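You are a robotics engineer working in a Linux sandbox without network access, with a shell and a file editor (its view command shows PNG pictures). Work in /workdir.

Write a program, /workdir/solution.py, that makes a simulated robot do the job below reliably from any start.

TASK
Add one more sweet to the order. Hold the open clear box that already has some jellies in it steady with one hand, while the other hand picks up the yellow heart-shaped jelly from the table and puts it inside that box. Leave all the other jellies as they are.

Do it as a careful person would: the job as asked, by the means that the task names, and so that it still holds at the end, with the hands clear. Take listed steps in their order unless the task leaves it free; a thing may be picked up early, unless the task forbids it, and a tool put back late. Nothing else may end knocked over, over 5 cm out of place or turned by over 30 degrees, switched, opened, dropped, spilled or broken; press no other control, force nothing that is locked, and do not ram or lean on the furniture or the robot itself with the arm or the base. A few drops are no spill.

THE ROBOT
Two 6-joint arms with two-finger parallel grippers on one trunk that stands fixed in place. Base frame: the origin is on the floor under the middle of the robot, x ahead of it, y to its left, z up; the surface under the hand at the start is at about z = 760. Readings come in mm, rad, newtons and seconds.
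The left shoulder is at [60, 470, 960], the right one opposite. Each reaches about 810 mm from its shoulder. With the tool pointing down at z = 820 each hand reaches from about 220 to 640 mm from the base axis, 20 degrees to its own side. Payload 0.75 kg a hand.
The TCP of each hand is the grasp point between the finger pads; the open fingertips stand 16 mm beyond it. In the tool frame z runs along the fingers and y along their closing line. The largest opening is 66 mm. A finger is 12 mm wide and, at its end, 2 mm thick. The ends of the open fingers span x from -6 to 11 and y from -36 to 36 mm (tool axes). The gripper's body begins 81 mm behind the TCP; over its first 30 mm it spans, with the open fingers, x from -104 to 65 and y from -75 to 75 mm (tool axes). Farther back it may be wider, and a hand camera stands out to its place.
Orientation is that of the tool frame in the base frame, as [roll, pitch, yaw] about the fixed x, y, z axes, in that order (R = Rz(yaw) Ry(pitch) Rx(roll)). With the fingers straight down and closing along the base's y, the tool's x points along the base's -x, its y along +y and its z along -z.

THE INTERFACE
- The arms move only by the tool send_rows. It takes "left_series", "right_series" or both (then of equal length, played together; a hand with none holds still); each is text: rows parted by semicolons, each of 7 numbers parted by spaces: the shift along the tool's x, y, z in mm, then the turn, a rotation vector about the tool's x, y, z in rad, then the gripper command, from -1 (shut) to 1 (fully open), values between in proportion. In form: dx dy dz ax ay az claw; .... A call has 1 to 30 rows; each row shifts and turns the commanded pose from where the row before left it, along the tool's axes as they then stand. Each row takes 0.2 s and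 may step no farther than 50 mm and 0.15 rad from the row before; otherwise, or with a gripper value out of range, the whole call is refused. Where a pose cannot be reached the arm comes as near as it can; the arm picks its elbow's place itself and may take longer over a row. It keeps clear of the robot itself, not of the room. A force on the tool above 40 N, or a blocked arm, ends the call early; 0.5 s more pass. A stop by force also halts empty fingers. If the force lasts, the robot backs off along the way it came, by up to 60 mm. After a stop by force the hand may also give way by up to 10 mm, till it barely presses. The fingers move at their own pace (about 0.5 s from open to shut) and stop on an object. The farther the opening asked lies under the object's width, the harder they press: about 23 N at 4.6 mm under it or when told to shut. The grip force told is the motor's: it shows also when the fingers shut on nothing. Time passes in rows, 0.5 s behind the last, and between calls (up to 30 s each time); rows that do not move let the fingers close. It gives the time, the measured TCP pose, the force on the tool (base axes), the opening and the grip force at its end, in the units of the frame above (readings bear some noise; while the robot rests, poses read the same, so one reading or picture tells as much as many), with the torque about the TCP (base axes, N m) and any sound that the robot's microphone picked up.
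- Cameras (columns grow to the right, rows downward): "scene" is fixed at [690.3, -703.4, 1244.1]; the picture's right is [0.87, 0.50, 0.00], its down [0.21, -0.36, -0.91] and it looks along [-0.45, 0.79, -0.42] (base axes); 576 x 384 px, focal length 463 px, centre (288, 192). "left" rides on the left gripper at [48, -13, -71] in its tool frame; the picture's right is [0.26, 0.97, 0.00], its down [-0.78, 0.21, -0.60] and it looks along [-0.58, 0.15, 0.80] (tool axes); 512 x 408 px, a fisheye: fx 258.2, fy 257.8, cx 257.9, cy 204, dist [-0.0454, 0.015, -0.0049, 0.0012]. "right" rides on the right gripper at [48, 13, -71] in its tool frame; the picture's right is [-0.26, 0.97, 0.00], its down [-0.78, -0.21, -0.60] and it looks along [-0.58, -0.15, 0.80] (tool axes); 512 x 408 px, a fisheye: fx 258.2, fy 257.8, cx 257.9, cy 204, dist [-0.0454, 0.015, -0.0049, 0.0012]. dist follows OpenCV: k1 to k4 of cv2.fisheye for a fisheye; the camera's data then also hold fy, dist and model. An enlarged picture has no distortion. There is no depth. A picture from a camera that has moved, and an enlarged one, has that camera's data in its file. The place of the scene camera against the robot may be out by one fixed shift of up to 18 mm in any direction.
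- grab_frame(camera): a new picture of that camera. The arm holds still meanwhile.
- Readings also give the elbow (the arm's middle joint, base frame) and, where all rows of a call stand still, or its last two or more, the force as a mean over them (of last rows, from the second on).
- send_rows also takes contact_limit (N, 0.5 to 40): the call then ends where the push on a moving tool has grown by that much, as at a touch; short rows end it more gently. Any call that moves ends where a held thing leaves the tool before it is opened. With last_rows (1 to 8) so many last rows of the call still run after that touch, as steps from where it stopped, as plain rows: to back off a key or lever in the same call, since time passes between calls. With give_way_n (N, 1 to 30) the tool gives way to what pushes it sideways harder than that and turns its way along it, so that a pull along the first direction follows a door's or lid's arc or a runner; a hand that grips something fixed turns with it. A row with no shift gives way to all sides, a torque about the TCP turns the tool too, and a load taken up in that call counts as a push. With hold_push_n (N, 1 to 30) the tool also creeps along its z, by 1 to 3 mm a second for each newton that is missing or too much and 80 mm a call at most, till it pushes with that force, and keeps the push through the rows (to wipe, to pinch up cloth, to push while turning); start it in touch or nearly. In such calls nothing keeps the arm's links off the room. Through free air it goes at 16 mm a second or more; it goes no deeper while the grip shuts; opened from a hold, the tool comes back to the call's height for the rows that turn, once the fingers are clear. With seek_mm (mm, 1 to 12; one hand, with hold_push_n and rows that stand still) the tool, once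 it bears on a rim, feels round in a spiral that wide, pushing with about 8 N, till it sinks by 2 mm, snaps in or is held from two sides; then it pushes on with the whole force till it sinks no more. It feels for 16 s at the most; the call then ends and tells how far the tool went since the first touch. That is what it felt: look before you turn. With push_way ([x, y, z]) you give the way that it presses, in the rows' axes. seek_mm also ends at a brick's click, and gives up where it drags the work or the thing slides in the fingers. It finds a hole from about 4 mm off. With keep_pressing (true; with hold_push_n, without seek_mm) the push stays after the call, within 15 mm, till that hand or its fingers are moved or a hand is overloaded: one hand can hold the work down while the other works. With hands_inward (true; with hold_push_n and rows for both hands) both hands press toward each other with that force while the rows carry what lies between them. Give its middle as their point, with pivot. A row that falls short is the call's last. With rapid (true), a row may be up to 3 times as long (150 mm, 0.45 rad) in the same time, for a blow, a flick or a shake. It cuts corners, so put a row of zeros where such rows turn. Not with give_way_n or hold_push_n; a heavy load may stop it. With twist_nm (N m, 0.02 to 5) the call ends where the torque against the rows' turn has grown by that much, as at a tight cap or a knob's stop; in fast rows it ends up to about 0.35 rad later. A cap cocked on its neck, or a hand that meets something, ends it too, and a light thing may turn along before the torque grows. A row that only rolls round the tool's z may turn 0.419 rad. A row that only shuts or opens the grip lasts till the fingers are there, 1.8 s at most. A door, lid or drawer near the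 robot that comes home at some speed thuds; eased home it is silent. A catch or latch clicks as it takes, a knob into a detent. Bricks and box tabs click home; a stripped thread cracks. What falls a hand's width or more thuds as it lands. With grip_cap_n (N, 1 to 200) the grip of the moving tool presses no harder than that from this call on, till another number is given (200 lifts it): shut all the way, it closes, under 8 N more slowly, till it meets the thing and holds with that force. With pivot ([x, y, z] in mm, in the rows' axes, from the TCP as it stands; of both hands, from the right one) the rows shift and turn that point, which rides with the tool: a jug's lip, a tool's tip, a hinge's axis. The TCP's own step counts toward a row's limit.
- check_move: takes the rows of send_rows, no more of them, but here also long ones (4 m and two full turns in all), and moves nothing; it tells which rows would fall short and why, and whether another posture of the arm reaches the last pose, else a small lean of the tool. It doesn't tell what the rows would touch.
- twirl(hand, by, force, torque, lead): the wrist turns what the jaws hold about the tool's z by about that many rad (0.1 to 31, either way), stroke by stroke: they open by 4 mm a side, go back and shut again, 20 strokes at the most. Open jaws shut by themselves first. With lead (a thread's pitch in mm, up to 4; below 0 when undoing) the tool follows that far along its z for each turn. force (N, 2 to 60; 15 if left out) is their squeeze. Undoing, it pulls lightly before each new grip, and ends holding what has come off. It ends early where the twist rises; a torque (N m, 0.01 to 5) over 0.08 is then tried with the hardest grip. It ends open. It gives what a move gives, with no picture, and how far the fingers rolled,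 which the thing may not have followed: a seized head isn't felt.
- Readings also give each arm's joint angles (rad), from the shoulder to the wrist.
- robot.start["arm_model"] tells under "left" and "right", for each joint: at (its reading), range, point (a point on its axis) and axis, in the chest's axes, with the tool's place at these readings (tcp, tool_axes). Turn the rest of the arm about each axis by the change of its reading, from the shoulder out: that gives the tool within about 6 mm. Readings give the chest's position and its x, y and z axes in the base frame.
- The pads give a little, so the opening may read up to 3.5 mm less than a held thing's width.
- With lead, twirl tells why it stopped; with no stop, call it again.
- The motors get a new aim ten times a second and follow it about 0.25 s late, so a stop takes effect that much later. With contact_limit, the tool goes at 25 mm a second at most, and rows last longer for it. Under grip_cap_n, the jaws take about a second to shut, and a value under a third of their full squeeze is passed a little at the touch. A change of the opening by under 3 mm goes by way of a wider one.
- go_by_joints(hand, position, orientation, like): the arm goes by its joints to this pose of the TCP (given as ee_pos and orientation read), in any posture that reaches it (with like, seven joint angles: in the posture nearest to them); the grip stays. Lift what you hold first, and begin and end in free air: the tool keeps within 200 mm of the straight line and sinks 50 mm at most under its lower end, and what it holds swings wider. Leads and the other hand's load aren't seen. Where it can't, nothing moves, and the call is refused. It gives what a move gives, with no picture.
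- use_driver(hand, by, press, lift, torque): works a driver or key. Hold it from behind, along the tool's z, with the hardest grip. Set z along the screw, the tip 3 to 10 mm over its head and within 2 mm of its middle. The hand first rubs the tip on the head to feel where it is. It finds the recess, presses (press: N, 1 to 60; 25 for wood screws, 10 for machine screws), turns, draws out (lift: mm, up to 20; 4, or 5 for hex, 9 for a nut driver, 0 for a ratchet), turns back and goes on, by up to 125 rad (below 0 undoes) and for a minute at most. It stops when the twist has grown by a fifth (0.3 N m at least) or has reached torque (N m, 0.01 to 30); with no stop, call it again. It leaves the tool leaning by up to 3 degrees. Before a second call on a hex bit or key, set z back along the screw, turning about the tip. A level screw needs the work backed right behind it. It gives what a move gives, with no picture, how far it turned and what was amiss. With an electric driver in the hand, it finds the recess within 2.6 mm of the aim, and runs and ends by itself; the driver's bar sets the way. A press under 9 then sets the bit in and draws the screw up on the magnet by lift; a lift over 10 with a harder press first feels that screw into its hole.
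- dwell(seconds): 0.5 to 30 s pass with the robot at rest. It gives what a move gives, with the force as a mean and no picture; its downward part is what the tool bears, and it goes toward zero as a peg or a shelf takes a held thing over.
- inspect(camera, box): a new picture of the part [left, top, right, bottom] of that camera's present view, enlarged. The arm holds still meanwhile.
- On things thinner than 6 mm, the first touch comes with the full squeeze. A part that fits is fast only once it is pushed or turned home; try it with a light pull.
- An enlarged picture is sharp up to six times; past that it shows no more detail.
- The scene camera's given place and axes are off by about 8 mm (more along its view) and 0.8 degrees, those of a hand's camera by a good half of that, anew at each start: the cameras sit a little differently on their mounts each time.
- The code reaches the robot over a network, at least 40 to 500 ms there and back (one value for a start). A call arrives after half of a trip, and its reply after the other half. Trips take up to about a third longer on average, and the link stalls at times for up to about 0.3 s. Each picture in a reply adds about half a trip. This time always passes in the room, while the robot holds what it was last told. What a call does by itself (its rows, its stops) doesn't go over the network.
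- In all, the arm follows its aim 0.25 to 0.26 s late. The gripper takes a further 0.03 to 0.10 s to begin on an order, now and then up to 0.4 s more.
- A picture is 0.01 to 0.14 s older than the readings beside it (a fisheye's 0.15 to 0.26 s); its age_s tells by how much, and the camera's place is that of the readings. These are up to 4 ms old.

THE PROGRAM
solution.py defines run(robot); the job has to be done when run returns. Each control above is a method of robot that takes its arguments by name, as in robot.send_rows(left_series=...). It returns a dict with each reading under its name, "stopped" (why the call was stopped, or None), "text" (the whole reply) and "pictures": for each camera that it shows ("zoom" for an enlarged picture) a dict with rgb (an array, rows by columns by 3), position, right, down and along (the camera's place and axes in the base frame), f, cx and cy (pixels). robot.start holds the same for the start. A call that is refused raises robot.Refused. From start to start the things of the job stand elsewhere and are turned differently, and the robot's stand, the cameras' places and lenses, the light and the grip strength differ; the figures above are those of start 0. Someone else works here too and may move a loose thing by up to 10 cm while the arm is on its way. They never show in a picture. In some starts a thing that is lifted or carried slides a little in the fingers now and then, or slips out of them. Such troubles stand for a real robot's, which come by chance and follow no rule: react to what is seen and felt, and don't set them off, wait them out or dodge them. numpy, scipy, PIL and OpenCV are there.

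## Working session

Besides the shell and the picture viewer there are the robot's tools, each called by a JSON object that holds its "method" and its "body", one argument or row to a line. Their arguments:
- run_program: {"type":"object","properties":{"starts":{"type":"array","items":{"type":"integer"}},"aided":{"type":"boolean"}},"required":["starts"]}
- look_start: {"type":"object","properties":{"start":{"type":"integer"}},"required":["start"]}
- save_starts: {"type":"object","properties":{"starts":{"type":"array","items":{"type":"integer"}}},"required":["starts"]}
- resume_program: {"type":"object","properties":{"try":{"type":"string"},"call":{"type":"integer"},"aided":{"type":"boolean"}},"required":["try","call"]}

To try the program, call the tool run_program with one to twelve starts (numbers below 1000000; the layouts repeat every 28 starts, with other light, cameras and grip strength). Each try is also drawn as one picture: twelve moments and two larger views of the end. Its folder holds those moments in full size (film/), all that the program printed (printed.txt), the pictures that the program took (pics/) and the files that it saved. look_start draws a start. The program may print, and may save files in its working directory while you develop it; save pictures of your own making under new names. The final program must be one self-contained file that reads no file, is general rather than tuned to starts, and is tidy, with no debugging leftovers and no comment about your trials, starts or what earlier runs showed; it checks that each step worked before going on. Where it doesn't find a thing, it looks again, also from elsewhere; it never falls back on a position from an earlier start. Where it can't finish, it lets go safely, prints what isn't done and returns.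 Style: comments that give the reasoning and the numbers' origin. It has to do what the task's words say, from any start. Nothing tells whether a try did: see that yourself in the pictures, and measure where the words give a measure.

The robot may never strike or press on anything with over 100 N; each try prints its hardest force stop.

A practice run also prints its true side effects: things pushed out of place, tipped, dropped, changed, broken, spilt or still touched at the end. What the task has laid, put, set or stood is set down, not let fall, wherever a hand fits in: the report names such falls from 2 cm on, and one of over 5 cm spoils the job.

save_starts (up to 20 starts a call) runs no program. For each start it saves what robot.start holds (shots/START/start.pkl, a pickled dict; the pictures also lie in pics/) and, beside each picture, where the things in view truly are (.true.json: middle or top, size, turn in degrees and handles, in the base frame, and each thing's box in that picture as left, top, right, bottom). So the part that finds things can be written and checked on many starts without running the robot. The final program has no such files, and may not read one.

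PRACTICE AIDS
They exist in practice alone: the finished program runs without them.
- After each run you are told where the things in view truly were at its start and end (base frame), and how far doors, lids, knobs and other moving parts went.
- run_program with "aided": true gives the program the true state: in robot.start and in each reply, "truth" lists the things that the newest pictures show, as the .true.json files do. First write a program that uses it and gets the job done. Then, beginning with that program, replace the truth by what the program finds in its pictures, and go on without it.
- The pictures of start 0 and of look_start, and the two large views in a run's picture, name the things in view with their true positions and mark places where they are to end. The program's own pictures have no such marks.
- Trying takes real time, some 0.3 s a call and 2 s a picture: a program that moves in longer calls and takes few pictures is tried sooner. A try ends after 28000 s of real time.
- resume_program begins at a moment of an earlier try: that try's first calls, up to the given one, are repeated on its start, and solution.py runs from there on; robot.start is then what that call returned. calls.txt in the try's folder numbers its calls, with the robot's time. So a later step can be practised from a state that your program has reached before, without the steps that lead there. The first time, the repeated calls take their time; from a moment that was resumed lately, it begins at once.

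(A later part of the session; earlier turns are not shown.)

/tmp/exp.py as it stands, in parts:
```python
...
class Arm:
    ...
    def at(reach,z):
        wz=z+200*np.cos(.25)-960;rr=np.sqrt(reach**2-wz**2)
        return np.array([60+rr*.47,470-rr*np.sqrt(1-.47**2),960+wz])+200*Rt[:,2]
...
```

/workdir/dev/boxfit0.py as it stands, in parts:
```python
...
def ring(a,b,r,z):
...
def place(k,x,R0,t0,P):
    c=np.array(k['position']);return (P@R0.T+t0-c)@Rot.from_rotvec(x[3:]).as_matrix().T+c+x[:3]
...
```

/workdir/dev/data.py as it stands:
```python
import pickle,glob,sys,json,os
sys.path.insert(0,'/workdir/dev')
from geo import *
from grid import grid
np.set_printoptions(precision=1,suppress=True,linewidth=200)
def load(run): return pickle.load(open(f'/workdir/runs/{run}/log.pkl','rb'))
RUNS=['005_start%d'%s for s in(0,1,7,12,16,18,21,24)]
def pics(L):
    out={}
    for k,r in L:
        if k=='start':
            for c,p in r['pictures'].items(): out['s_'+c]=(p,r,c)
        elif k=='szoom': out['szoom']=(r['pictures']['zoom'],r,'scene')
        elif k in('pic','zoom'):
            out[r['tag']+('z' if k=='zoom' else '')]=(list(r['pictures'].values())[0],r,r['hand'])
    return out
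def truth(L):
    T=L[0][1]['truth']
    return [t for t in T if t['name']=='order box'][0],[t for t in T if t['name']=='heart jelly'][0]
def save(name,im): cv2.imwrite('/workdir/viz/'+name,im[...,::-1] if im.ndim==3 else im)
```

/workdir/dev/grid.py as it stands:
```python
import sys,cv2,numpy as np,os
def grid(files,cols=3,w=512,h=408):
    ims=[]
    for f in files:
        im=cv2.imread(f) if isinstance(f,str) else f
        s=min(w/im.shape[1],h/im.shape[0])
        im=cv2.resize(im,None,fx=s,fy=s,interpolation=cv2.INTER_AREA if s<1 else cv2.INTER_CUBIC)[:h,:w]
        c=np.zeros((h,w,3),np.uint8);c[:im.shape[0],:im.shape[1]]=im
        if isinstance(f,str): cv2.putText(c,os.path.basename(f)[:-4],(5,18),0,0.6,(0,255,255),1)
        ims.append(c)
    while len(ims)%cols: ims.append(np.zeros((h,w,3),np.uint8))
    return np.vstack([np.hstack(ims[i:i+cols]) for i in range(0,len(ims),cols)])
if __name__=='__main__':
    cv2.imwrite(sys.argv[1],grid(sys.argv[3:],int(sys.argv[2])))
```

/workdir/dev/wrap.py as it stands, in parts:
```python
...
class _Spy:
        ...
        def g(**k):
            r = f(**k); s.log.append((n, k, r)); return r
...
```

View /workdir/viz/a.png

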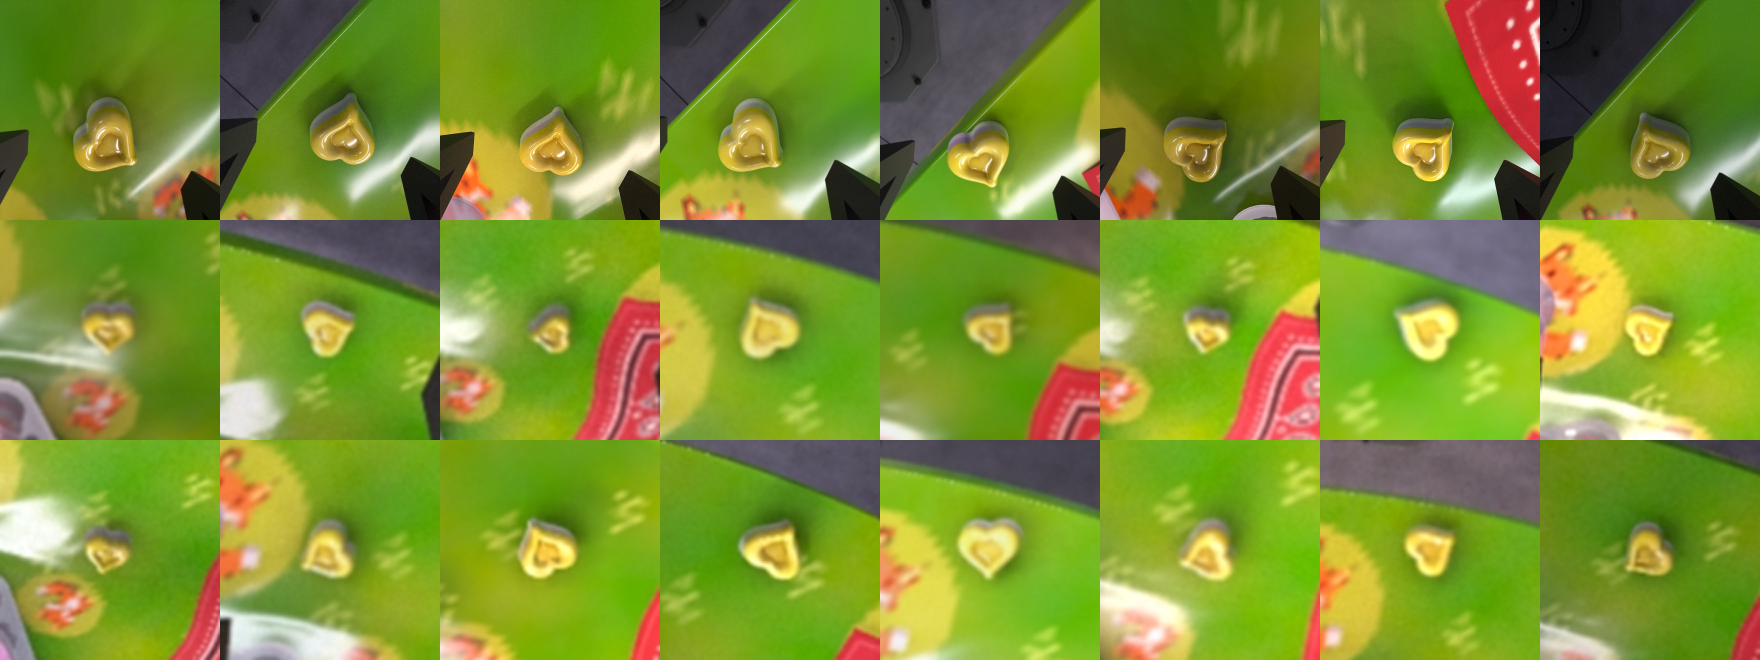

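```bash
mkdir -p /workdir/src; cd /workdir; cat > src/a_head.py <<'E'
"""Put the yellow heart jelly into the open order box while the other hand holds the box.

The right hand pinches a long wall of the box; the left hand takes the heart from the table
and sets it down on a free patch of the box's floor. The pose readings are off by degrees, so
each hand steers by its own camera: outlines of known size are fitted to the pictures, which
gives the place of a thing against that hand's fingertips. Units are mm, rad and N.
"""
import cv2
import numpy as np
from scipy import ndimage
from scipy.interpolate import CubicSpline
from scipy.optimize import least_squares
from scipy.spatial.transform import Rotation

TABLE = 760.0  # height of the table top, from the robot's description
UP = np.array([0.0, 0.0, 1.0])

# Shapes of the things, measured in calibrated pictures. A thing's place is (x, y, z, yaw) of
# the middle of its foot; the box's own x runs across it and its y along it.
RIM_OUTER = (92.2, 123.2, 32.6)  # half width, half length, corner radius
RIM_INNER = (87.0, 118.0, 27.0)
BOX_FLOOR = (78.0, 109.0, 20.0)
RIM_TOP, RIM_SKIRT, FLOOR_TOP = 95.0, 86.0, 3.0  # heights over the table
HEART_RADIUS = CubicSpline(  # against the angle from the heart's point
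    np.radians([0, 7, 15, 30, 50, 70, 90, 110, 130, 150, 165, 180]),
    [22.7, 21.3, 18.9, 17.0, 16.8, 18.4, 20.8, 22.4, 22.0, 19.9, 17.2, 15.2], bc_type="clamped")


class Unfinished(Exception):
    """A step failed for good; the text says which."""


# ---------------------------------------------------------------- geometry

def turn(rotvec):
    return Rotation.from_rotvec(rotvec).as_matrix()


def unit(vectors):
    return vectors / (np.linalg.norm(vectors, axis=-1, keepdims=True) + 1e-9)


def wrap(angle):
    return (angle + np.pi) % (2 * np.pi) - np.pi


def to_base(place, points):
    return np.asarray(points, float) @ turn(place[3] * UP).T + place[:3]


def to_local(place, points):
    return (points - place[:3]) @ turn(place[3] * UP)


def lattice(half_x, half_y, step, z):
    """Points of a level grid round the origin, indexed [y, x] like a picture."""
    x, y = np.meshgrid(np.arange(-half_x, half_x + 0.1, step), np.arange(-half_y, half_y + 0.1, step))
    return np.stack([x, y, np.full_like(x, z)], -1)


def rim_ring(z, inset=0.0):
    """The rim's outer edge, anticlockwise, with a point about every 7 mm."""
    half_x, half_y, radius = RIM_OUTER
    angle = (np.arange(64) + 0.5) * np.pi / 32
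    way = np.c_[np.cos(angle), np.sin(angle)]
    loop = np.sign(way) * [half_x - radius, half_y - radius] + (radius - inset) * way
    loop = np.vstack([loop, loop[0]])
    run = np.r_[0, np.cumsum(np.linalg.norm(np.diff(loop, axis=0), axis=1))]
    even = np.linspace(0, run[-1], 120, endpoint=False)
    return np.c_[np.interp(even, run, loop[:, 0]), np.interp(even, run, loop[:, 1]), np.full(120, z)]


def heart_ring(z, scale=1.0):
    angle = np.radians(np.arange(-178, 180, 4))
    radius = scale * HEART_RADIUS(abs(angle))
    return np.c_[radius * np.cos(angle), radius * np.sin(angle), np.full(len(angle), z)]


# From above, each silhouette is the outer envelope of two rings.
RIM_RINGS = np.array([rim_ring(RIM_TOP, 0.4), rim_ring(RIM_SKIRT)])
HEART_RINGS = np.array([heart_ring(1.0), heart_ring(17.5, 0.94)])


def finger_points(gap, side):
    """Points along the four long edges of one wedge-shaped finger, in tool axes."""
    z = np.linspace(16, -72, 17)
    half = np.interp(z, [-73, -50, 16], [20, 28, 5.5])
    faces = (np.interp(z, [-73, 16], [8, 0]), np.interp(z, [-35, 16], [27, 2]))
    return np.vstack([np.c_[2.5 + way * half, side * (gap / 2 + face), z]
                      for way in (-1, 1) for face in faces])


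E
cat > src/b_vision.py <<'E'
# ---------------------------------------------------------------- pictures

def blur(image, sigma):
    return cv2.GaussianBlur(image.astype(np.float32), (0, 0), sigma)


def disc(radius):
    return cv2.getStructuringElement(cv2.MORPH_ELLIPSE, (2 * radius + 1, 2 * radius + 1))


class View:
    """A picture of a hand's camera, placed by that arm's corrected readings."""

    def __init__(self, picture, arm):
        self.lens = picture
        self.rgb = blur(np.asarray(picture["rgb"]), 0.8)  # takes out the grain
        axes = np.array([picture["right"], picture["down"], picture["along"]], float).T
        self.axes = Rotation.from_matrix(axes).as_matrix()
        self.origin = picture["position"] + arm.read_axes @ arm.mount
        self.wrist, self.tilt = arm.wrist, arm.tilt
        # Neither the fingers nor the black corners outside a fisheye's circle show the room.
        hidden = np.zeros(self.rgb.shape[:2], np.uint8)
        if "dist" in picture:
            row, column = np.indices(hidden.shape)
            hidden[np.hypot(column - picture["cx"], row - picture["cy"]) > picture["f"]] = 1
        for side in (-1, 1):
            points = finger_points(arm.gap, side) @ arm.read_axes.T + arm.read_tcp
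            pixels = np.clip(self.project(points, np.zeros(3)), -9000, 9000)
            cv2.fillConvexPoly(hidden, cv2.convexHull(pixels.astype(np.int32)), 1)
        self.hidden = cv2.dilate(hidden, disc(4)) > 0

    def project(self, points, tilt=None):
        tilt = self.tilt if tilt is None else tilt
        ray = ((points - self.wrist) @ turn(tilt) + self.wrist - self.origin) @ self.axes
        lens, off = self.lens, np.hypot(ray[..., 0], ray[..., 1]) + 1e-9
        if "dist" in lens:
            angle = np.arctan2(off, ray[..., 2])
            scale = angle * np.polyval([*lens["dist"][::-1], 1], angle ** 2) / off
        else:
            scale = 1 / np.maximum(ray[..., 2], 0.2 * off)
        focal = [lens["f"], lens.get("fy", lens["f"])]
        return ray[..., :2] * scale[..., None] * focal + [lens["cx"], lens["cy"]]

    def sample(self, image, pixels):
        """The image's values at a 2-D array of pixels; NaN where the room isn't seen."""
        image = image.astype(np.float32)
        image[self.hidden] = np.nan
        return cv2.remap(image, pixels.astype(np.float32), None, cv2.INTER_LINEAR,
                         borderValue=[np.nan] * 4)

    def silhouette(self, rings, place, tilt=None):
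        """Pixels of a thing's outline, and the outward normals there."""
        first, second = self.project(to_base(place, rings), tilt)
        along = unit(np.roll(first, -1, 0) - np.roll(first, 1, 0))
        normals = np.c_[-along[:, 1], along[:, 0]]
        outer = ((second - first) * normals).sum(1, keepdims=True) > 0
        return np.where(outer, second, first), normals


def snap(view, image, contrast, outline, guess, spread, windows, noise):
    """Fit an outline to the edges of an image, searching ever narrower windows (pixels).

    outline(x) gives pixels and normals. contrast(inside, outside) rates an edge; from 1 on it
    counts. spread is the uncertainty of the guess and noise that of an edge. Returns x, the
    share of the outline that is in view, and the share of that which lies on an edge.
    """
    x = np.array(guess, float)
    for window in windows:
        pixels, normals = outline(x)
        steps = np.arange(-window - 1, window + 1.1, 0.25)
        profile = view.sample(image, pixels[:, None] + steps[:, None] * normals[:, None])
        strength = contrast(profile[:, :-8], profile[:, 8:])  # across two pixels
        seen = np.isfinite(strength[:, strength.shape[1] // 2])
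        strength = np.nan_to_num(strength)
        found = seen & (strength.max(1) > 1)
        edges = pixels + steps[4:-4][strength.argmax(1), None] * normals

        def misses(y):
            return ((outline(y)[0] - edges) * normals).sum(1)[found] / noise

        def residuals(y):
            miss, soft = misses(y), max(0.5, window / noise / 4)  # stray edges: Cauchy loss
            return np.r_[np.sign(miss) * soft * np.sqrt(np.log1p((miss / soft) ** 2)),
                         (y - guess) / spread]

        x = least_squares(residuals, x, x_scale=spread, max_nfev=12).x
    return x, seen.mean(), (abs(misses(x)) < 0.5).sum() / max(seen.sum(), 1)


def best_matches(field, grid, ring, order, yaws, count, weight=1.0):
    """Places (x, y, z, yaw) where a ring best fits a top view of edge directions.

    Directions are complex numbers; order 2 means doubled angles, blind to an edge's sign.
    """
    step = grid[0, 1, 0] - grid[0, 0, 0]
    loop = ring[:, 0] + 1j * ring[:, 1]
    inward = 1j * (np.roll(loop, -1) - np.roll(loop, 1))
    half = int(abs(loop).max() / step) + 1
    scores = []
    for spin in np.exp(1j * yaws):
        cells = np.round(loop * spin / step) + half * (1 + 1j)
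        kernel = np.zeros((2 * half + 1, 2 * half + 1), complex)
        np.add.at(kernel, (cells.imag.astype(int), cells.real.astype(int)),
                  (inward / abs(inward) * spin) ** order)
        scores.append(sum(cv2.filter2D(part(field).astype(np.float32), -1, part(kernel).copy(),
                                       borderType=cv2.BORDER_CONSTANT) for part in (np.real, np.imag)))
    scores = np.array(scores) * weight
    peaks = np.argwhere((scores == ndimage.maximum_filter(scores, (5, 9, 9), mode="wrap")) & (scores > 0))
    peaks = peaks[np.argsort(-scores[tuple(peaks.T)])[:count]]
    return [np.array([*grid[row, column, :2], TABLE, yaws[k]]) for k, row, column in peaks]


def gradient(image):
    down, right = np.gradient(image, axis=(0, 1))
    return np.nan_to_num(right + 1j * down)


def calibrate_mount(arm, picture):
    """The camera's shift on its mount (tool axes), from where it sees the dark fingertips."""
    view = View(picture, arm)
    view.hidden[:] = False
    # Outer edge, end and inner edge of a fingertip, with y counted from its pad.
    edges = np.array([[[7.5, 1.6, 16], [11.6, 10.4, -4]], [[-2.5, 0, 16], [7.5, 0, 16]],
                      [[-14.1, 3, -20], [-2.5, 0, 16]]]) + [0, arm.gap / 2, 0]
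    edges = np.vstack([edges, edges[:, ::-1] * [1, -1, 1]])
    share = np.linspace(0.15, 0.85, 10)[:, None, None]
    points = edges[:, 0] + share * (edges[:, 1] - edges[:, 0])

    def outline(shift):
        pixels = view.project((points - shift) @ arm.read_axes.T + arm.read_tcp, np.zeros(3))
        along = unit(np.gradient(pixels, axis=0)).reshape(-1, 2)
        return pixels.reshape(-1, 2), np.c_[along[:, 1], -along[:, 0]]

    def contrast(inside, outside):
        return (outside - inside) * (inside < 130) / 8

    guesses = np.vstack([np.zeros(3), 6 * np.eye(3), -6 * np.eye(3)])
    fits = [snap(view, view.rgb.max(2), contrast, outline, guess, np.full(3, 8.0),
                 (25, 15, 8, 4, 3), 2.0) for guess in guesses]
    shift, _, agreement = max(fits, key=lambda fit: fit[2])
    dbg('mount', arm.side, shift, agreement)
    return shift if agreement > 0.6 else None


# ---------------------------------------------------------------- the box

def fit_box(view, guess, rough):
    """The box's place from its rim, or None. The box stands level, so the rim also shows by
    how much the hand is tilted against its readings; view.tilt is set to that."""
    def outline(x):
        return view.silhouette(RIM_RINGS, x[:4], [x[4], x[5], 0])

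    def contrast(inside, outside):  # the milky rim is bluer than the cloth round it
        return (inside - outside) * (inside > 100) / 12

    # A first fit allows the 6 degrees that readings may be off; later ones only their drift.
    spread = np.array([25, 25, 6, 0.15, 0.06, 0.06] if rough else [3, 3, 3, 0.02, 0.02, 0.02])
    windows = (16, 12, 8, 5, 3, 3) if rough else (20, 12, 6, 3, 3)
    x, seen, agreement = snap(view, view.rgb[..., 2], contrast, outline,
                              np.r_[guess, view.tilt[:2]], spread, windows, 2.0)
    dbg('box', x[:3], np.degrees(x[3:]), seen, agreement)
    if agreement < 0.55 or seen < (0.5 if rough else 0.15):
        return None
    view.tilt = np.r_[x[4:], 0]
    return x[:4]


FLOOR_STEP = 2
FLOOR_GRID = lattice(80, 110, FLOOR_STEP, 12.0)  # at half a jelly's height


def bare_floor(view, box):
    """Cells of FLOOR_GRID that this view shows to be free: pale and smooth, where jellies are
    coloured and ribbed. Also gives which cells are in view."""
    top = view.sample(view.rgb, view.project(to_base(box, FLOOR_GRID)))
    seen = np.isfinite(top[..., 0])
    shade = np.log(top + 20)
    busy = np.linalg.norm(gradient(shade), axis=2) > 0.09
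    coloured = np.nan_to_num(np.ptp(shade, axis=2)) > 0.4
    jelly = cv2.morphologyEx((busy | coloured).astype(np.uint8), cv2.MORPH_CLOSE, disc(3))
    jelly = cv2.morphologyEx(ndimage.binary_fill_holes(jelly).astype(np.uint8), cv2.MORPH_OPEN, disc(6),
                             borderValue=0)
    return seen & (jelly == 0), seen


def find_box(view):
    """Search a whole view for the open box; a lidded one shows no jellies from above."""
    grid = lattice(400, 500, 4, 0.0) + [*view.origin[:2], TABLE + RIM_TOP]
    slope = gradient(view.sample(view.rgb[..., 2], view.project(grid)))
    slope /= abs(slope) + 10
    field = blur(slope.real, 1.5) + 1j * blur(slope.imag, 1.5)
    tilt = view.tilt
    for guess in best_matches(field, grid, RIM_RINGS[0], 1, np.radians(np.arange(0, 180, 5)), 5):
        box = fit_box(view, guess, rough=True)
        if box is not None:
            free, seen = bare_floor(view, box)
            dbg('free', free.sum() / max(seen.sum(), 1), seen.mean())
            if 0.1 < free.sum() / max(seen.sum(), 1) < 0.85:
                return box
        view.tilt = tilt
    return None


E
cat > dev/h.py <<'E'
import sys;sys.path.insert(0,'/workdir/dev')
from data import *
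from grid import grid as tile
VERB=[1]
def dbg(*a):
    if VERB[0]: print('   ',*[round(x,2) if isinstance(x,float) else x for x in a])
for f in sorted(glob.glob('/workdir/src/[ab]*.py')): exec(compile(open(f).read(),f,'exec'))
class FA:
    def __init__(s,r,h,mount=np.zeros(3),tilt=np.zeros(3)):
        s.side=h;s.read_tcp=np.array(r[h+'_ee_pos']);s.read_axes=Rot.from_euler('xyz',r[h+'_orientation']).as_matrix();s.gap=r[h+'_finger_gap']
        s.wrist=s.read_tcp-200*s.read_axes[:,2];s.mount=mount;s.tilt=tilt
def shot(s):
    st=pickle.load(open(f'/workdir/shots/{s}/start.pkl','rb'));T=sum([json.load(open(f))['things'] for f in glob.glob(f'/workdir/shots/{s}/pics/*.true.json')],[])
    b=[t for t in T if t['name']=='order box'][0];h=[t for t in T if t['name']=='heart jelly' and t['centre'][2]<770.5][0]
    return st,b,h
E
cat > /tmp/t1.py <<'E'
exec(open('/workdir/dev/h.py').read())
import time
ims=[];VERB[0]=0;M={}
for s in range(28):
    st,b,ht=shot(s);o=[]
    for h in('right','left'):
        t=time.time();a=FA(st,h);m=calibrate_mount(a,st['pictures'][h]);M[s,h]=m
        if m is not None:a.mount=m
        v=View(st['pictures'][h],a);B=find_box(v)
        o+=[h,m,None if B is None else (B[:3]-[*b['centre'][:2],760]),None if B is None else np.degrees(np.r_[B[3],v.tilt[:2]]),'%.1fs'%(time.time()-t)]
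        if B is not None and h=='right':
            free,seen=bare_floor(v,B);top=np.nan_to_num(v.sample(v.rgb,v.project(to_base(B,FLOOR_GRID)))).astype('u1')
            top=cv2.resize(top,None,fx=2,fy=2);c,_=cv2.findContours(cv2.resize(free.astype('u1'),None,fx=2,fy=2),cv2.RETR_LIST,cv2.CHAIN_APPROX_NONE);cv2.drawContours(top,c,-1,(0,0,255),1);ims.append(top)
    print(s,*o)
pickle.dump(M,open('/tmp/mounts.pkl','wb'))
save('a.png',tile(ims,10,162,222))
E
python /tmp/t1.py
```

```text
0 right [-7.8  2.6  2.9] [ -6.  -15.4   4.2] [52.  -1.3 -0.6] 0.5s left [-1.7 -0.2  5.8] None None 0.8s
1 right [-6.7  3.2  3.8] [ -6.2 -10.2   1.2] [51.8  1.1  0.9] 0.6s left [-4.5 -1.5 -2.5] None None 0.7s
2 right [ 1.9 -4.9 -1.7] None None 0.7s left [-1.9  2.8  7.3] None None 0.7s
3 right [ 1.8 -4.6 -5.5] [-7.4 43.7  3.2] [145.3   0.9  -0.2] 0.6s left [ 0.1  2.  -0.6] None None 1.1s
4 right [-3.1  2.3  0.8] [ 8.3 -8.1  5.5] [56.7  0.7 -1.3] 0.5s left [-4.5 -2.1  3.5] None None 0.7s
5 right [-1.1 -6.  -2.8] [-10.3 -15.2  -0.9] [55.1 -2.2  0.1] 0.6s left [-3.2  2.1  5.7] None None 0.7s
6 right [-0.4  0.2 -0.1] [-0.4 -2.8  3.8] [57.   1.4 -0.6] 0.4s left [ 2.8  0.7 -1.6] None None 0.8s
7 right [ 1.2  3.1 -2.1] [-7.2 26.5  5.6] [143.4  -0.1   0.7] 0.5s left [-0.7 -1.5  2. ] None None 0.8s
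8 right [-1.   6.3  1.7] [ -7.5 -10.9  -1.9] [56.8  0.4  0.3] 0.6s left [-1.1  0.8 -7.9] [ 92.  150.8   2.8] [115.5  -1.4   4.4] 0.7s
9 right [-1.   1.6 -1.5] [ 6.7 32.5  0.9] [140.8   0.7  -0.9] 0.5s left [ 2.6 -0.6 -1.1] None None 1.0s
10 right [-2.   1.9  0.7] [-0.3 -9.8  5. ] [53.3  0.8 -0.4] 0.7s left [ 4.4 -1.3 -5.4] None None 1.1s
11 right [ 0.  -1.2  1.9] [18.6 31.1 -2.9] [141.8  -0.8  -1.9] 0.6s left [ 1.3 -0.5 -0.6] None None 0.8s
12 right [ 5.  -1.4 -5.5] [-12.   40.4  -1.1] [146.8   0.1   0.8] 0.5s left [-4.1  8.1  4.8] None None 0.8s
13 right [-6.9 -4.2  7.7] [-1.5  4.8  3.8] [58.7  1.   0.1] 0.5s left [2.  0.  4.8] None None 0.8s
14 right [-3.4 -4.1  3.4] [-11.7  62.8  -3.4] [144.1  -0.6  -0.3] 0.5s left [-2.6 -0.1  1.8] None None 0.9s
15 right [-0.1  4.  -5.5] [ -3.6 -19.    1.6] [54.8 -2.5  0.2] 0.5s left [-8.   2.7  7.9] None None 0.7s
16 right [6.  0.1 0.1] [15.1 40.2 -1.6] [149.5   0.4  -1.6] 0.5s left [ 4.9 -0.3 -0.5] None None 0.8s
17 right [ 6.8  0.4 -5.6] [-3.8 -8.   2.2] [57.1 -0.5 -0.2] 0.4s left [ 0.3 -3.4  0.1] None None 0.8s
18 right [-1.1 -0.2 -1.6] [-20.7 -14.1   2.3] [56.1 -3.9 -0.3] 0.5s left [-0.5  2.7  0.2] None None 0.7s
19 right [-2.6  0.6 -2.1] [ -6.7 -12.9   2.2] [54.4 -1.8  0.6] 0.5s left [-0.7  1.  -8.6] None None 0.7s
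20 right [ 2.6 -1.2 -0.1] [-10.8  51.3   3.7] [143.2  -0.3   0.6] 0.5s left [-3.1  7.6  4.8] [ 93.5 118.2   4.3] [119.3  -4.6   5.8] 0.7s
21 right [-3.7 -2.3  4.7] [ -9.  -15.8   1.8] [52.3 -3.1  0. ] 0.5s left [-3.8  2.3  1.2] [-225.2  330.2   -0.9] [177.2  -0.4   1.1] 0.5s
22 right [ 0.9 -0.9 -7. ] [-11.1   1.1   3.5] [60.7  2.6  1.2] 0.6s left [ 6.5  3.9 -7.5] None None 0.9s
23 right [-5.3 -0.8 -0.6] [ -8.7 -15.2   1.7] [57.1 -0.6  0.9] 0.5s left [ 0.5 -1.8  2.3] [-31.6   4.5  -3.3] [55.1 -1.2  1.1] 0.7s
24 right [-2.9 -0.6 -0. ] [-4.4 -9.7  3.2] [55.4 -1.7 -0.9] 0.5s left [ 4.2  0.2 -2.9] [16.7  7.2  0.6] [57.1 -1.8  0.1] 0.7s
25 right [ 3.9 -0.5 -4.4] [ -3.  -17.    0.1] [54.3  2.2  0.7] 0.5s left [-6.4  4.6  9.2] None None 0.8s
26 right [-6.8 -3.2  4.9] None None 0.8s left [-2.7 -5.4  4. ] None None 0.8s
27 right [-4.7 -3.9  4.1] [-16.   28.6   2.6] [144.8  -0.5   0.6] 0.5s left [-5.8  4.1  3.3] None None 0.7s
```

View /workdir/viz/a.png

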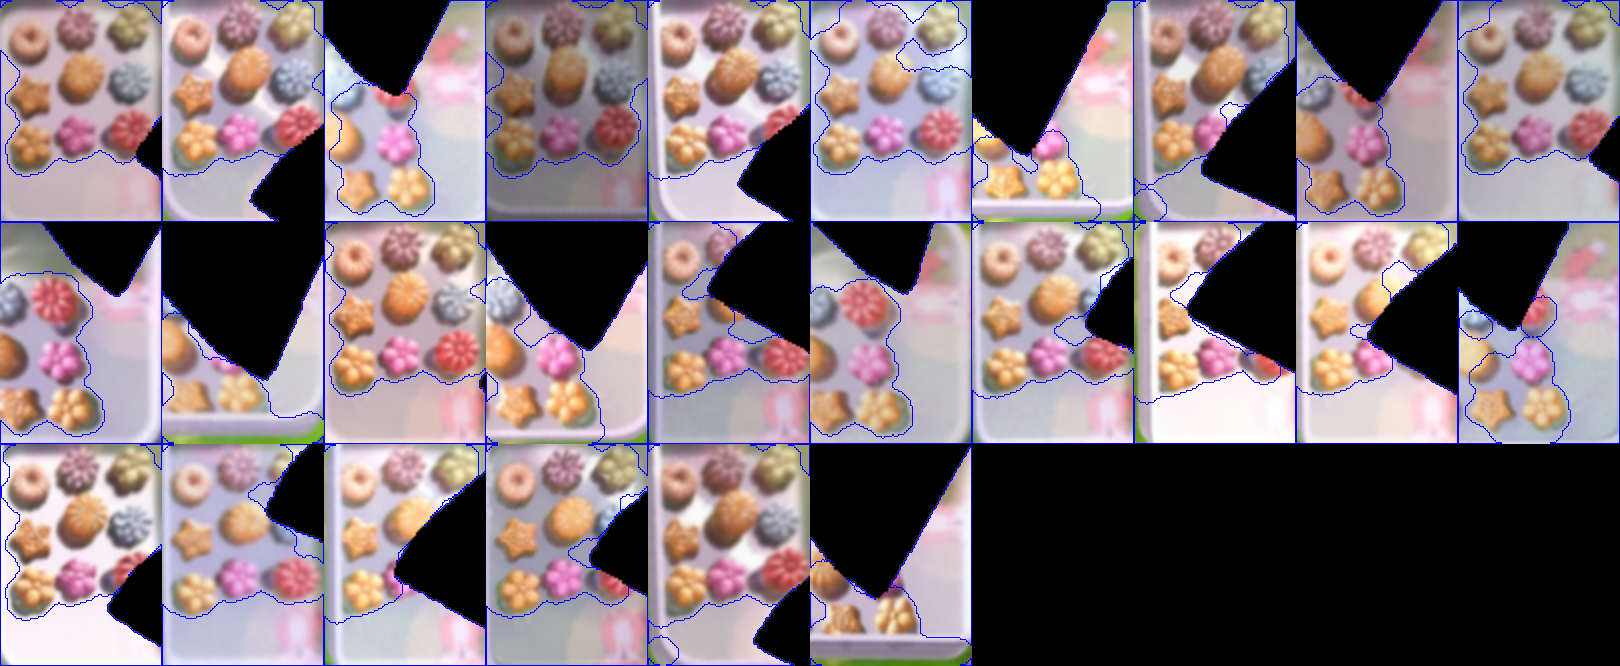

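```bash
cd /workdir; python - <<'E'
s=open('src/b_vision.py').read()
i=s.index("    tilt = view.tilt\n    for guess")
s=s[:i]+'''    fits = [fit_rim(view, guess, rough=True)
            for guess in best_matches(field, grid, RIM_RINGS[0], 1, np.radians(np.arange(0, 180, 5)), 8)]
    for box, tilt, agreement in sorted(filter(None, fits), key=lambda fit: -fit[2]):
        free, seen = bare_floor(view, box, tilt)
        dbg('free', box[:3], free.sum() / max(seen.sum(), 1), seen.mean())
        if 0.1 < free.sum() / max(seen.sum(), 1) < 0.85:
            return box, tilt, agreement
    return None


'''
s=s.replace('''def fit_box(view, guess, rough):
    """The box's place from its rim, or None. The box stands level, so the rim also shows by
    how much the hand is tilted against its readings; view.tilt is set to that."""''','''def fit_rim(view, guess, rough):
    """(place, tilt, agreement) from the box's rim, or None. The box stands level, so its rim
    also shows the tilt of the hand against its readings."""''')
s=s.replace('''    view.tilt = np.r_[x[4:], 0]
    return x[:4]''','''    return x[:4], np.r_[x[4:], 0], agreement''')
s=s.replace("def bare_floor(view, box):","def bare_floor(view, box, tilt):").replace("view.project(to_base(box, FLOOR_GRID)))","view.project(to_base(box, FLOOR_GRID), tilt))")
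open('src/b_vision.py','w').write(s)
E
cat > /tmp/t1.py <<'E'
exec(open('/workdir/dev/h.py').read())
M=pickle.load(open('/tmp/mounts.pkl','rb'));G=[]
def dbg(*a):
    if a[0]=='box':G.append(a[1:])
for s in range(28):
    st,b,ht=shot(s);o=[]
    for h in('right','left'):
        a=FA(st,h,M[s,h]);G.clear()
        v=View(st['pictures'][h],a);B=find_box(v)
        good=lambda p,y:np.linalg.norm(p[:2]-b['centre'][:2])<45 and abs(y-55)<10
        T=[(round(float(g[3]),2),round(float(g[2]),2)) for g in G if good(g[0],g[1][0])];Fa=[(round(float(g[3]),2),round(float(g[2]),2)) for g in G if not good(g[0],g[1][0]) and g[2]>.5]
        o+=[h,None if B is None else good(B[0],np.degrees(B[0][3])),max(T,default=0),max(Fa,default=0)]
    print(s,*o)
E
python /tmp/t1.py
```

```text
0 right True (0.94, 0.85) (0.62, 0.75) left None 0 (0.38, 0.88)
1 right True (0.78, 0.75) (0.49, 0.62) left None 0 (0.4, 0.88)
2 right None 0 (0.42, 0.82) left None 0 (0.51, 0.58)
3 right True (0.96, 0.83) (0.62, 0.75) left None (0.64, 0.49) (0.5, 0.88)
4 right True (0.97, 0.92) (0.58, 0.79) left None 0 (0.45, 0.54)
5 right True (0.66, 0.78) (0.57, 0.66) left None 0 (0.52, 0.51)
6 right True (0.95, 0.92) (0.61, 0.82) left None 0 (0.52, 0.54)
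7 right True (0.71, 0.75) (0.61, 0.64) left False (0.9, 0.43) (0.67, 0.75)
8 right True (0.63, 0.72) (0.49, 0.6) left False 0 (0.59, 0.8)
9 right True (0.97, 0.83) (0.61, 0.73) left None 0 (0.53, 0.65)
10 right True (0.95, 0.85) (0.6, 0.76) left None 0 (0.6, 0.53)
11 right False 0 (0.66, 0.76) left None 0 (0.41, 0.55)
12 right False (0.67, 0.72) (0.74, 0.6) left None 0 (0.55, 0.56)
13 right True (0.96, 0.88) (0.59, 0.8) left None 0 (0.45, 0.61)
14 right True (0.91, 0.78) (0.62, 0.66) left None (0.65, 0.45) (0.53, 0.52)
15 right True (0.82, 0.73) (0.6, 0.61) left None 0 (0.25, 0.66)
16 right False 0 (0.64, 0.79) left None 0 (0.56, 0.68)
17 right True (0.79, 0.81) (0.56, 0.72) left None (0.64, 0.48) (0.55, 0.88)
18 right True (0.69, 0.73) (0.67, 0.6) left False (0.71, 0.49) (0.56, 0.67)
19 right True (0.81, 0.75) (0.66, 0.63) left None (0.65, 0.4) (0.5, 0.73)
20 right True (0.97, 0.82) (0.66, 0.72) left False 0 (0.78, 1.0)
21 right True (0.92, 0.81) (0.66, 0.72) left False 0 (0.56, 0.62)
22 right True (0.92, 0.81) (0.52, 0.69) left None 0 (0.59, 0.63)
23 right True (0.74, 0.74) (0.7, 0.62) left True (0.68, 0.52) (0.67, 0.62)
24 right True (0.96, 0.8) (0.67, 0.7) left True (0.8, 0.55) (0.74, 0.94)
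25 right True (0.63, 0.78) (0.65, 0.57) left None 0 (0.59, 0.55)
26 right None (0.54, 0.71) (0.48, 0.54) left None 0 (0.54, 0.63)
27 right True (0.89, 0.73) (0.64, 0.62) left None 0 (0.51, 0.74)
```

```bash
cd /workdir; cat > /tmp/t2.py <<'E'
exec(open('/workdir/dev/h.py').read())
M=pickle.load(open('/tmp/mounts.pkl','rb'));ims=[];VERB[0]=0
for s,h in[(2,'right'),(11,'right'),(12,'right'),(16,'right'),(25,'right'),(20,'left')]:
    st,b,ht=shot(s);a=FA(st,h,M[s,h]);v=View(st['pictures'][h],a);B=find_box(v);im=v.lens['rgb'].copy()
    c,_=cv2.findContours(v.hidden.astype('u1'),cv2.RETR_LIST,cv2.CHAIN_APPROX_NONE);cv2.drawContours(im,c,-1,(0,255,255),1)
    if B:
        for q in v.silhouette(RIM_RINGS,B[0],B[1])[0]:cv2.circle(im,tuple(q.astype(int)),1,(255,0,0),-1)
    ims.append(im)
save('a.png',tile(ims,3))
E
python /tmp/t2.py
```

```text
(no output)
```

View /workdir/viz/a.png

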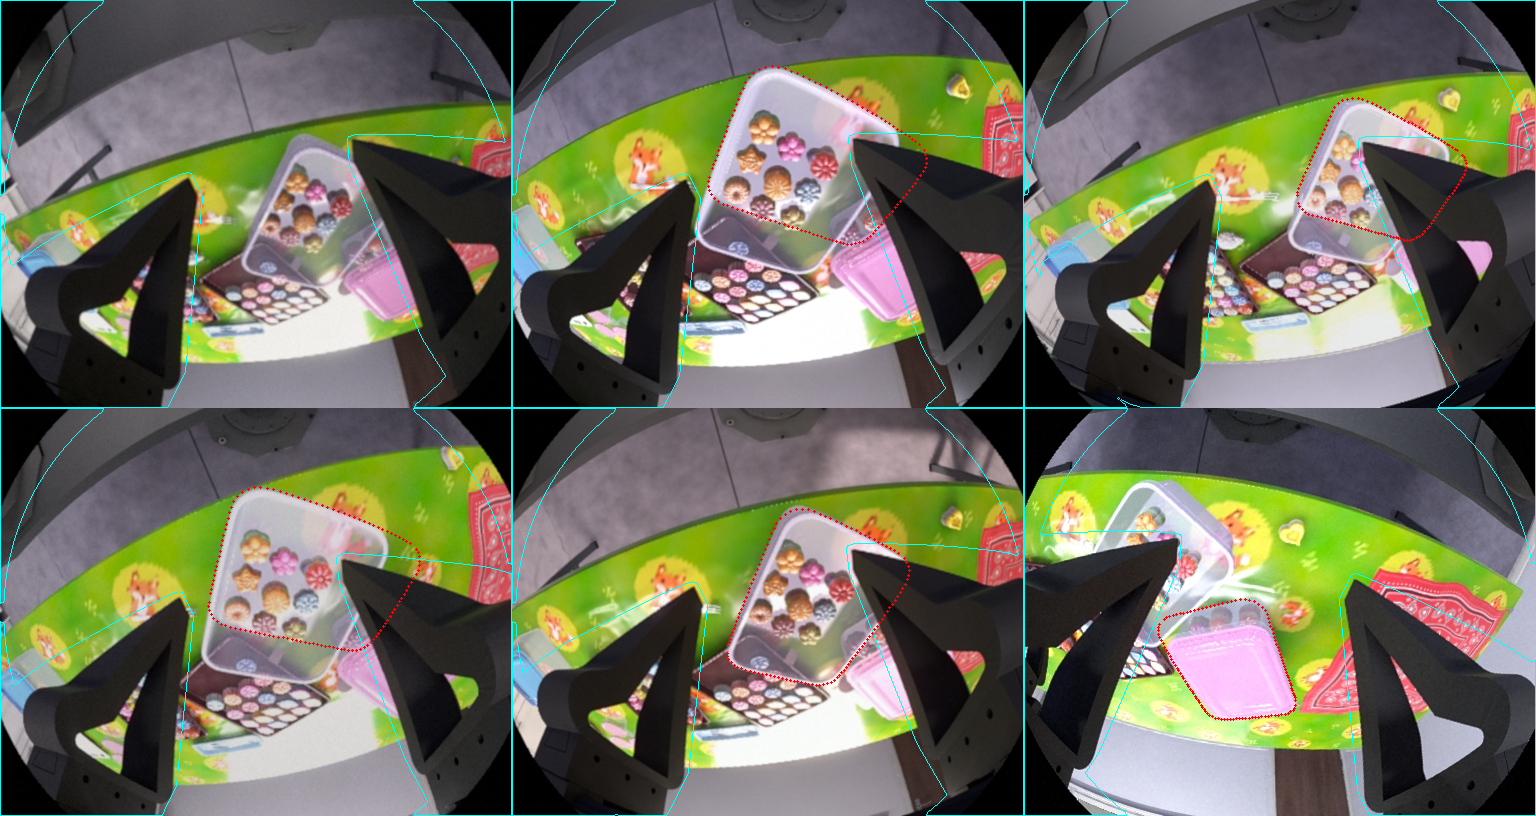

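```bash
cd /workdir; python - <<'E'
s=open('src/a_head.py').read()
i=s.index("def rim_ring");j=s.index("def heart_ring")
s=s[:i]+'''def box_ring(shape, z):
    """Points round a rounded rectangle, anticlockwise and about 6 mm apart."""
    half_x, half_y, radius = shape
    arc = (np.arange(8) + 0.5) * np.pi / 16
    quarter = np.r_[half_x + 1j * (half_y - radius) * (np.arange(14) + 0.5) / 14,
                    half_x - radius + 1j * (half_y - radius) + radius * np.exp(1j * arc),
                    (half_x - radius) * (np.arange(9, 0, -1) - 0.5) / 9 + 1j * half_y]
    half = np.r_[quarter, -quarter[::-1].conj()]
    loop = np.r_[half, -half]
    return np.c_[loop.real, loop.imag, np.full(len(loop), z)]


'''+s[j:]
s=s.replace("# From above, each silhouette is the outer envelope of two rings.\nRIM_RINGS = np.array([rim_ring(RIM_TOP, 0.4), rim_ring(RIM_SKIRT)])","# From above, a thing's silhouette is the outer envelope of a few level rings.\nBOX_RINGS = np.array([box_ring(RIM_OUTER, RIM_TOP - 0.5), box_ring(RIM_OUTER, RIM_SKIRT),\n                      box_ring(BOX_FOOT, 1.0)])")
s=s.replace("BOX_FLOOR = (78.0, 109.0, 20.0)","BOX_FOOT = (79.0, 110.0, 22.0)").replace("(92.2, 123.2, 32.6)","(92.0, 123.0, 32.5)")
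s=s.replace('''    return np.vstack([np.c_[2.5 + way * half, side * (gap / 2 + face), z]
                      for way in (-1, 1) for face in faces])''','''    return np.stack([np.c_[2.5 + way * half, side * (gap / 2 + face), z]
                     for way in (-1, 1) for face in faces], 1)''')
open('src/a_head.py','w').write(s)
s=open('src/b_vision.py').read().replace('RIM_RINGS','BOX_RINGS')
s=s.replace('''            pixels = np.clip(self.project(points, np.zeros(3)), -9000, 9000)
            cv2.fillConvexPoly(hidden, cv2.convexHull(pixels.astype(np.int32)), 1)
''','''            pixels = self.project(points, np.zeros(3)).astype(np.int32)
            for piece in np.hstack([pixels[:-1], pixels[1:]]):
                cv2.fillConvexPoly(hidden, cv2.convexHull(piece), 1)
''')
s=s.replace('''        first, second = self.project(to_base(place, rings), tilt)
        along = unit(np.roll(first, -1, 0) - np.roll(first, 1, 0))
        normals = np.c_[-along[:, 1], along[:, 0]]
        outer = ((second - first) * normals).sum(1, keepdims=True) > 0
        return np.where(outer, second, first), normals
''','''        pixels = self.project(to_base(place, rings), tilt)
        along = unit(np.roll(pixels[0], -1, 0) - np.roll(pixels[0], 1, 0))
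        normals = np.c_[-along[:, 1], along[:, 0]]
        outermost = (pixels * normals).sum(2).argmax(0)
        return pixels[outermost, np.arange(len(normals))], normals
''')
open('src/b_vision.py','w').write(s)
E
sed -i 's/RIM_RINGS/BOX_RINGS/' /tmp/t2.py; python /tmp/t1.py; python /tmp/t2.py
```

```text
0 right True (0.93, 0.85) (0.62, 0.77) left False 0 (0.62, 0.87)
1 right True (0.81, 0.77) (0.51, 0.69) left None 0 (0.4, 0.95)
2 right False 0 (0.55, 0.72) left None 0 (0.42, 0.61)
3 right True (0.96, 0.84) (0.58, 0.77) left None (0.89, 0.45) (0.46, 0.9)
4 right True (0.81, 0.95) (0.48, 0.87) left None 0 (0.4, 0.58)
5 right True (0.82, 0.78) (0.65, 0.66) left None 0 (0.48, 0.75)
6 right True (0.96, 0.91) (0.58, 0.83) left None 0 (0.48, 0.52)
7 right True (0.9, 0.75) (0.7, 0.64) left None (0.89, 0.44) (0.71, 0.77)
8 right True (0.77, 0.73) (0.51, 0.6) left None 0 (0.54, 0.9)
9 right True (0.95, 0.84) (0.6, 0.75) left None 0 (0.51, 0.51)
10 right True (0.96, 0.85) (0.63, 0.77) left None 0 (0.62, 0.65)
11 right False 0 (0.67, 0.51) left False 0 (0.57, 0.65)
12 right True (0.91, 0.73) (0.74, 0.59) left None 0 (0.65, 0.86)
13 right True (0.97, 0.89) (0.63, 0.81) left None 0 (0.49, 0.65)
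14 right True (0.92, 0.78) (0.64, 0.68) left None (0.94, 0.4) (0.47, 0.53)
15 right True (0.92, 0.74) (0.67, 0.61) left None 0 (0.18, 0.64)
16 right False 0 (0.64, 0.8) left None 0 (0.54, 0.66)
17 right True (0.84, 0.82) (0.52, 0.73) left False (0.91, 0.44) (0.62, 0.69)
18 right True (0.84, 0.73) (0.72, 0.6) left None (0.91, 0.46) (0.58, 0.85)
19 right True (0.85, 0.76) (0.7, 0.64) left None (0.87, 0.37) (0.56, 0.88)
20 right True (0.95, 0.83) (0.63, 0.74) left None 0 (0.65, 1.0)
21 right True (0.94, 0.82) (0.62, 0.72) left None 0 (0.53, 0.59)
22 right True (0.92, 0.81) (0.51, 0.69) left None 0 (0.42, 0.56)
23 right True (0.9, 0.76) (0.71, 0.63) left False (0.93, 0.46) (0.64, 0.65)
24 right True (0.95, 0.81) (0.65, 0.72) left True (0.85, 0.59) (0.5, 0.92)
25 right True (0.65, 0.8) (0.67, 0.59) left None 0 (0.58, 0.53)
26 right True (0.84, 0.7) (0.57, 0.58) left False 0 (0.6, 0.8)
27 right True (0.88, 0.75) (0.7, 0.61) left None 0 (0.51, 0.74)
```

View /workdir/viz/a.png

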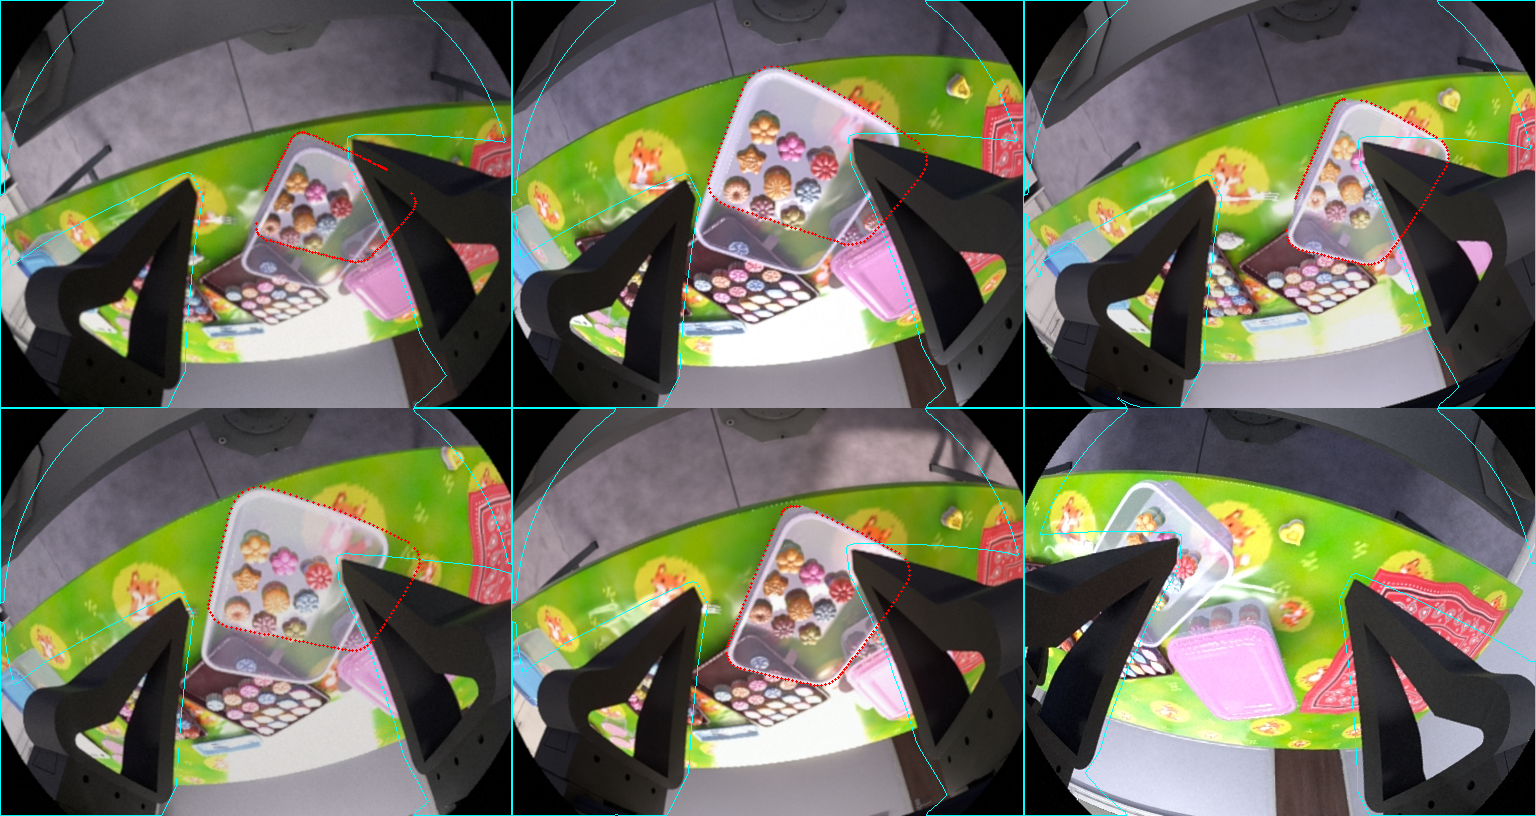

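```bash
cd /workdir; cat > /tmp/t3.py <<'E'
exec(open('/workdir/dev/h.py').read())
M=pickle.load(open('/tmp/mounts.pkl','rb'))
f0=fit_rim
def fit_rim(v,g,rough): print(g[:2],round(np.degrees(g[3])),end='');return f0(v,g,rough)
for s,h in[(2,'right'),(11,'right'),(16,'right')]:
    st,b,ht=shot(s);a=FA(st,h,M[s,h]);v=View(st['pictures'][h],a);print(b['centre']);B=find_box(v)
E
python /tmp/t3.py
```

```text
[480.0, -97.0, 808.0]
[ 226.1 -232.1] 0    box [ 223.1 -226.3  761. ] [-0.4  0.4 -0.1] 0.87 0.31
[ 226.1 -288.1] 0    box [ 222.6 -273.5  761.6] [-0.5  1.  -0.1] 0.97 0.39
[474.1 -76.1] 130    box [516.  -70.2 753.2] [144.4  -1.7  -2.6] 0.72 0.55
[ 226.1 -192.1] 0    box [ 223.5 -186.2  761.1] [-0.1 -0.1 -0.1] 0.81 0.31
[ 406.1 -148.1] 145    box [ 443.4 -152.5  750.8] [142.7  -0.2  -2.4] 0.82 0.25
[ 286.1 -356.1] 0    box [ 291.1 -353.9  760.5] [-0.5  1.2 -0.4] 0.7 0.36
[ 226.1 -316.1] 0    box [ 221.  -276.6  763. ] [-0.3  0.6  0. ] 0.96 0.4
[ 322.1 -264.1] 90    box [ 325.6 -257.7  759. ] [89.2 -0.8 -0.8] 0.83 0.4
    free [516.  -70.2 753.2] 0.47 0.82
[430.0, -147.0, 808.0]
[ 431.7 -107.6] 145    box [ 447.4 -116.5  757. ] [142.   -0.9  -1.7] 0.77 0.61
[ 367.7 -195.6] 145    box [ 374.2 -209.   755.4] [143.1  -1.7  -0.8] 0.89 0.34
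[ 403.7 -147.6] 140    box [ 406.5 -162.3  755.5] [142.2  -1.8  -0.2] 0.81 0.41
[ 195.7 -455.6] 0    box [ 195.2 -458.5  760.5] [-2.5  1.9 -0.1] 0.47 0.53
[ 199.7 -423.6] 0    box [ 193.7 -424.6  760.9] [-2.4  2.7  0.3] 0.49 0.51
[ 195.7 -495.6] 0    box [ 194.9 -494.4  760.1] [-2.2  0.3 -0. ] 0.46 0.53
[ 199.7 -371.6] 0    box [ 199.  -374.9  760.9] [-2.4  2.8 -0.2] 0.5 0.5
[ 203.7 -319.6] 0    box [ 203.5 -290.5  760.8] [-2.2  1.2 -0.2] 0.51 0.67
    free [ 203.5 -290.5  760.8] 1.0 0.81
    free [ 447.4 -116.5  757. ] 0.56 0.86
[430.0, -147.0, 808.0]
[ 431.2 -110.1] 150    box [ 442.3 -105.2  757. ] [149.4   0.6  -1.2] 0.8 0.64
[ 379.2 -206.1] 155    box [ 383.3 -211.8  757.1] [152.   -0.8  -0.5] 0.87 0.3
[ 407.2 -150.1] 150    box [ 413.4 -154.7  757. ] [149.7  -0.3  -0.7] 0.8 0.39
[ 243.2 -494.1] 5    box [ 241.2 -503.6  760.8] [5.5 3.3 0.3] 0.56 0.48
[ 239.2 -454.1] 5    box [ 238.4 -458.6  760.9] [5.4 3.2 0.1] 0.56 0.44
[ 247.2 -530.1] 5    box [ 244.  -533.9  760.5] [5.6 1.9 0.4] 0.56 0.47
[ 507.2 -154.1] 150    box [ 539.  -163.3  755.2] [150.3  -0.2  -2.2] 0.85 0.51
[ 231.2 -366.1] 5    box [ 228.3 -366.3  760.6] [6.1 1.4 0.2] 0.61 0.41
    free [ 442.3 -105.2  757. ] 0.59 0.87
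```

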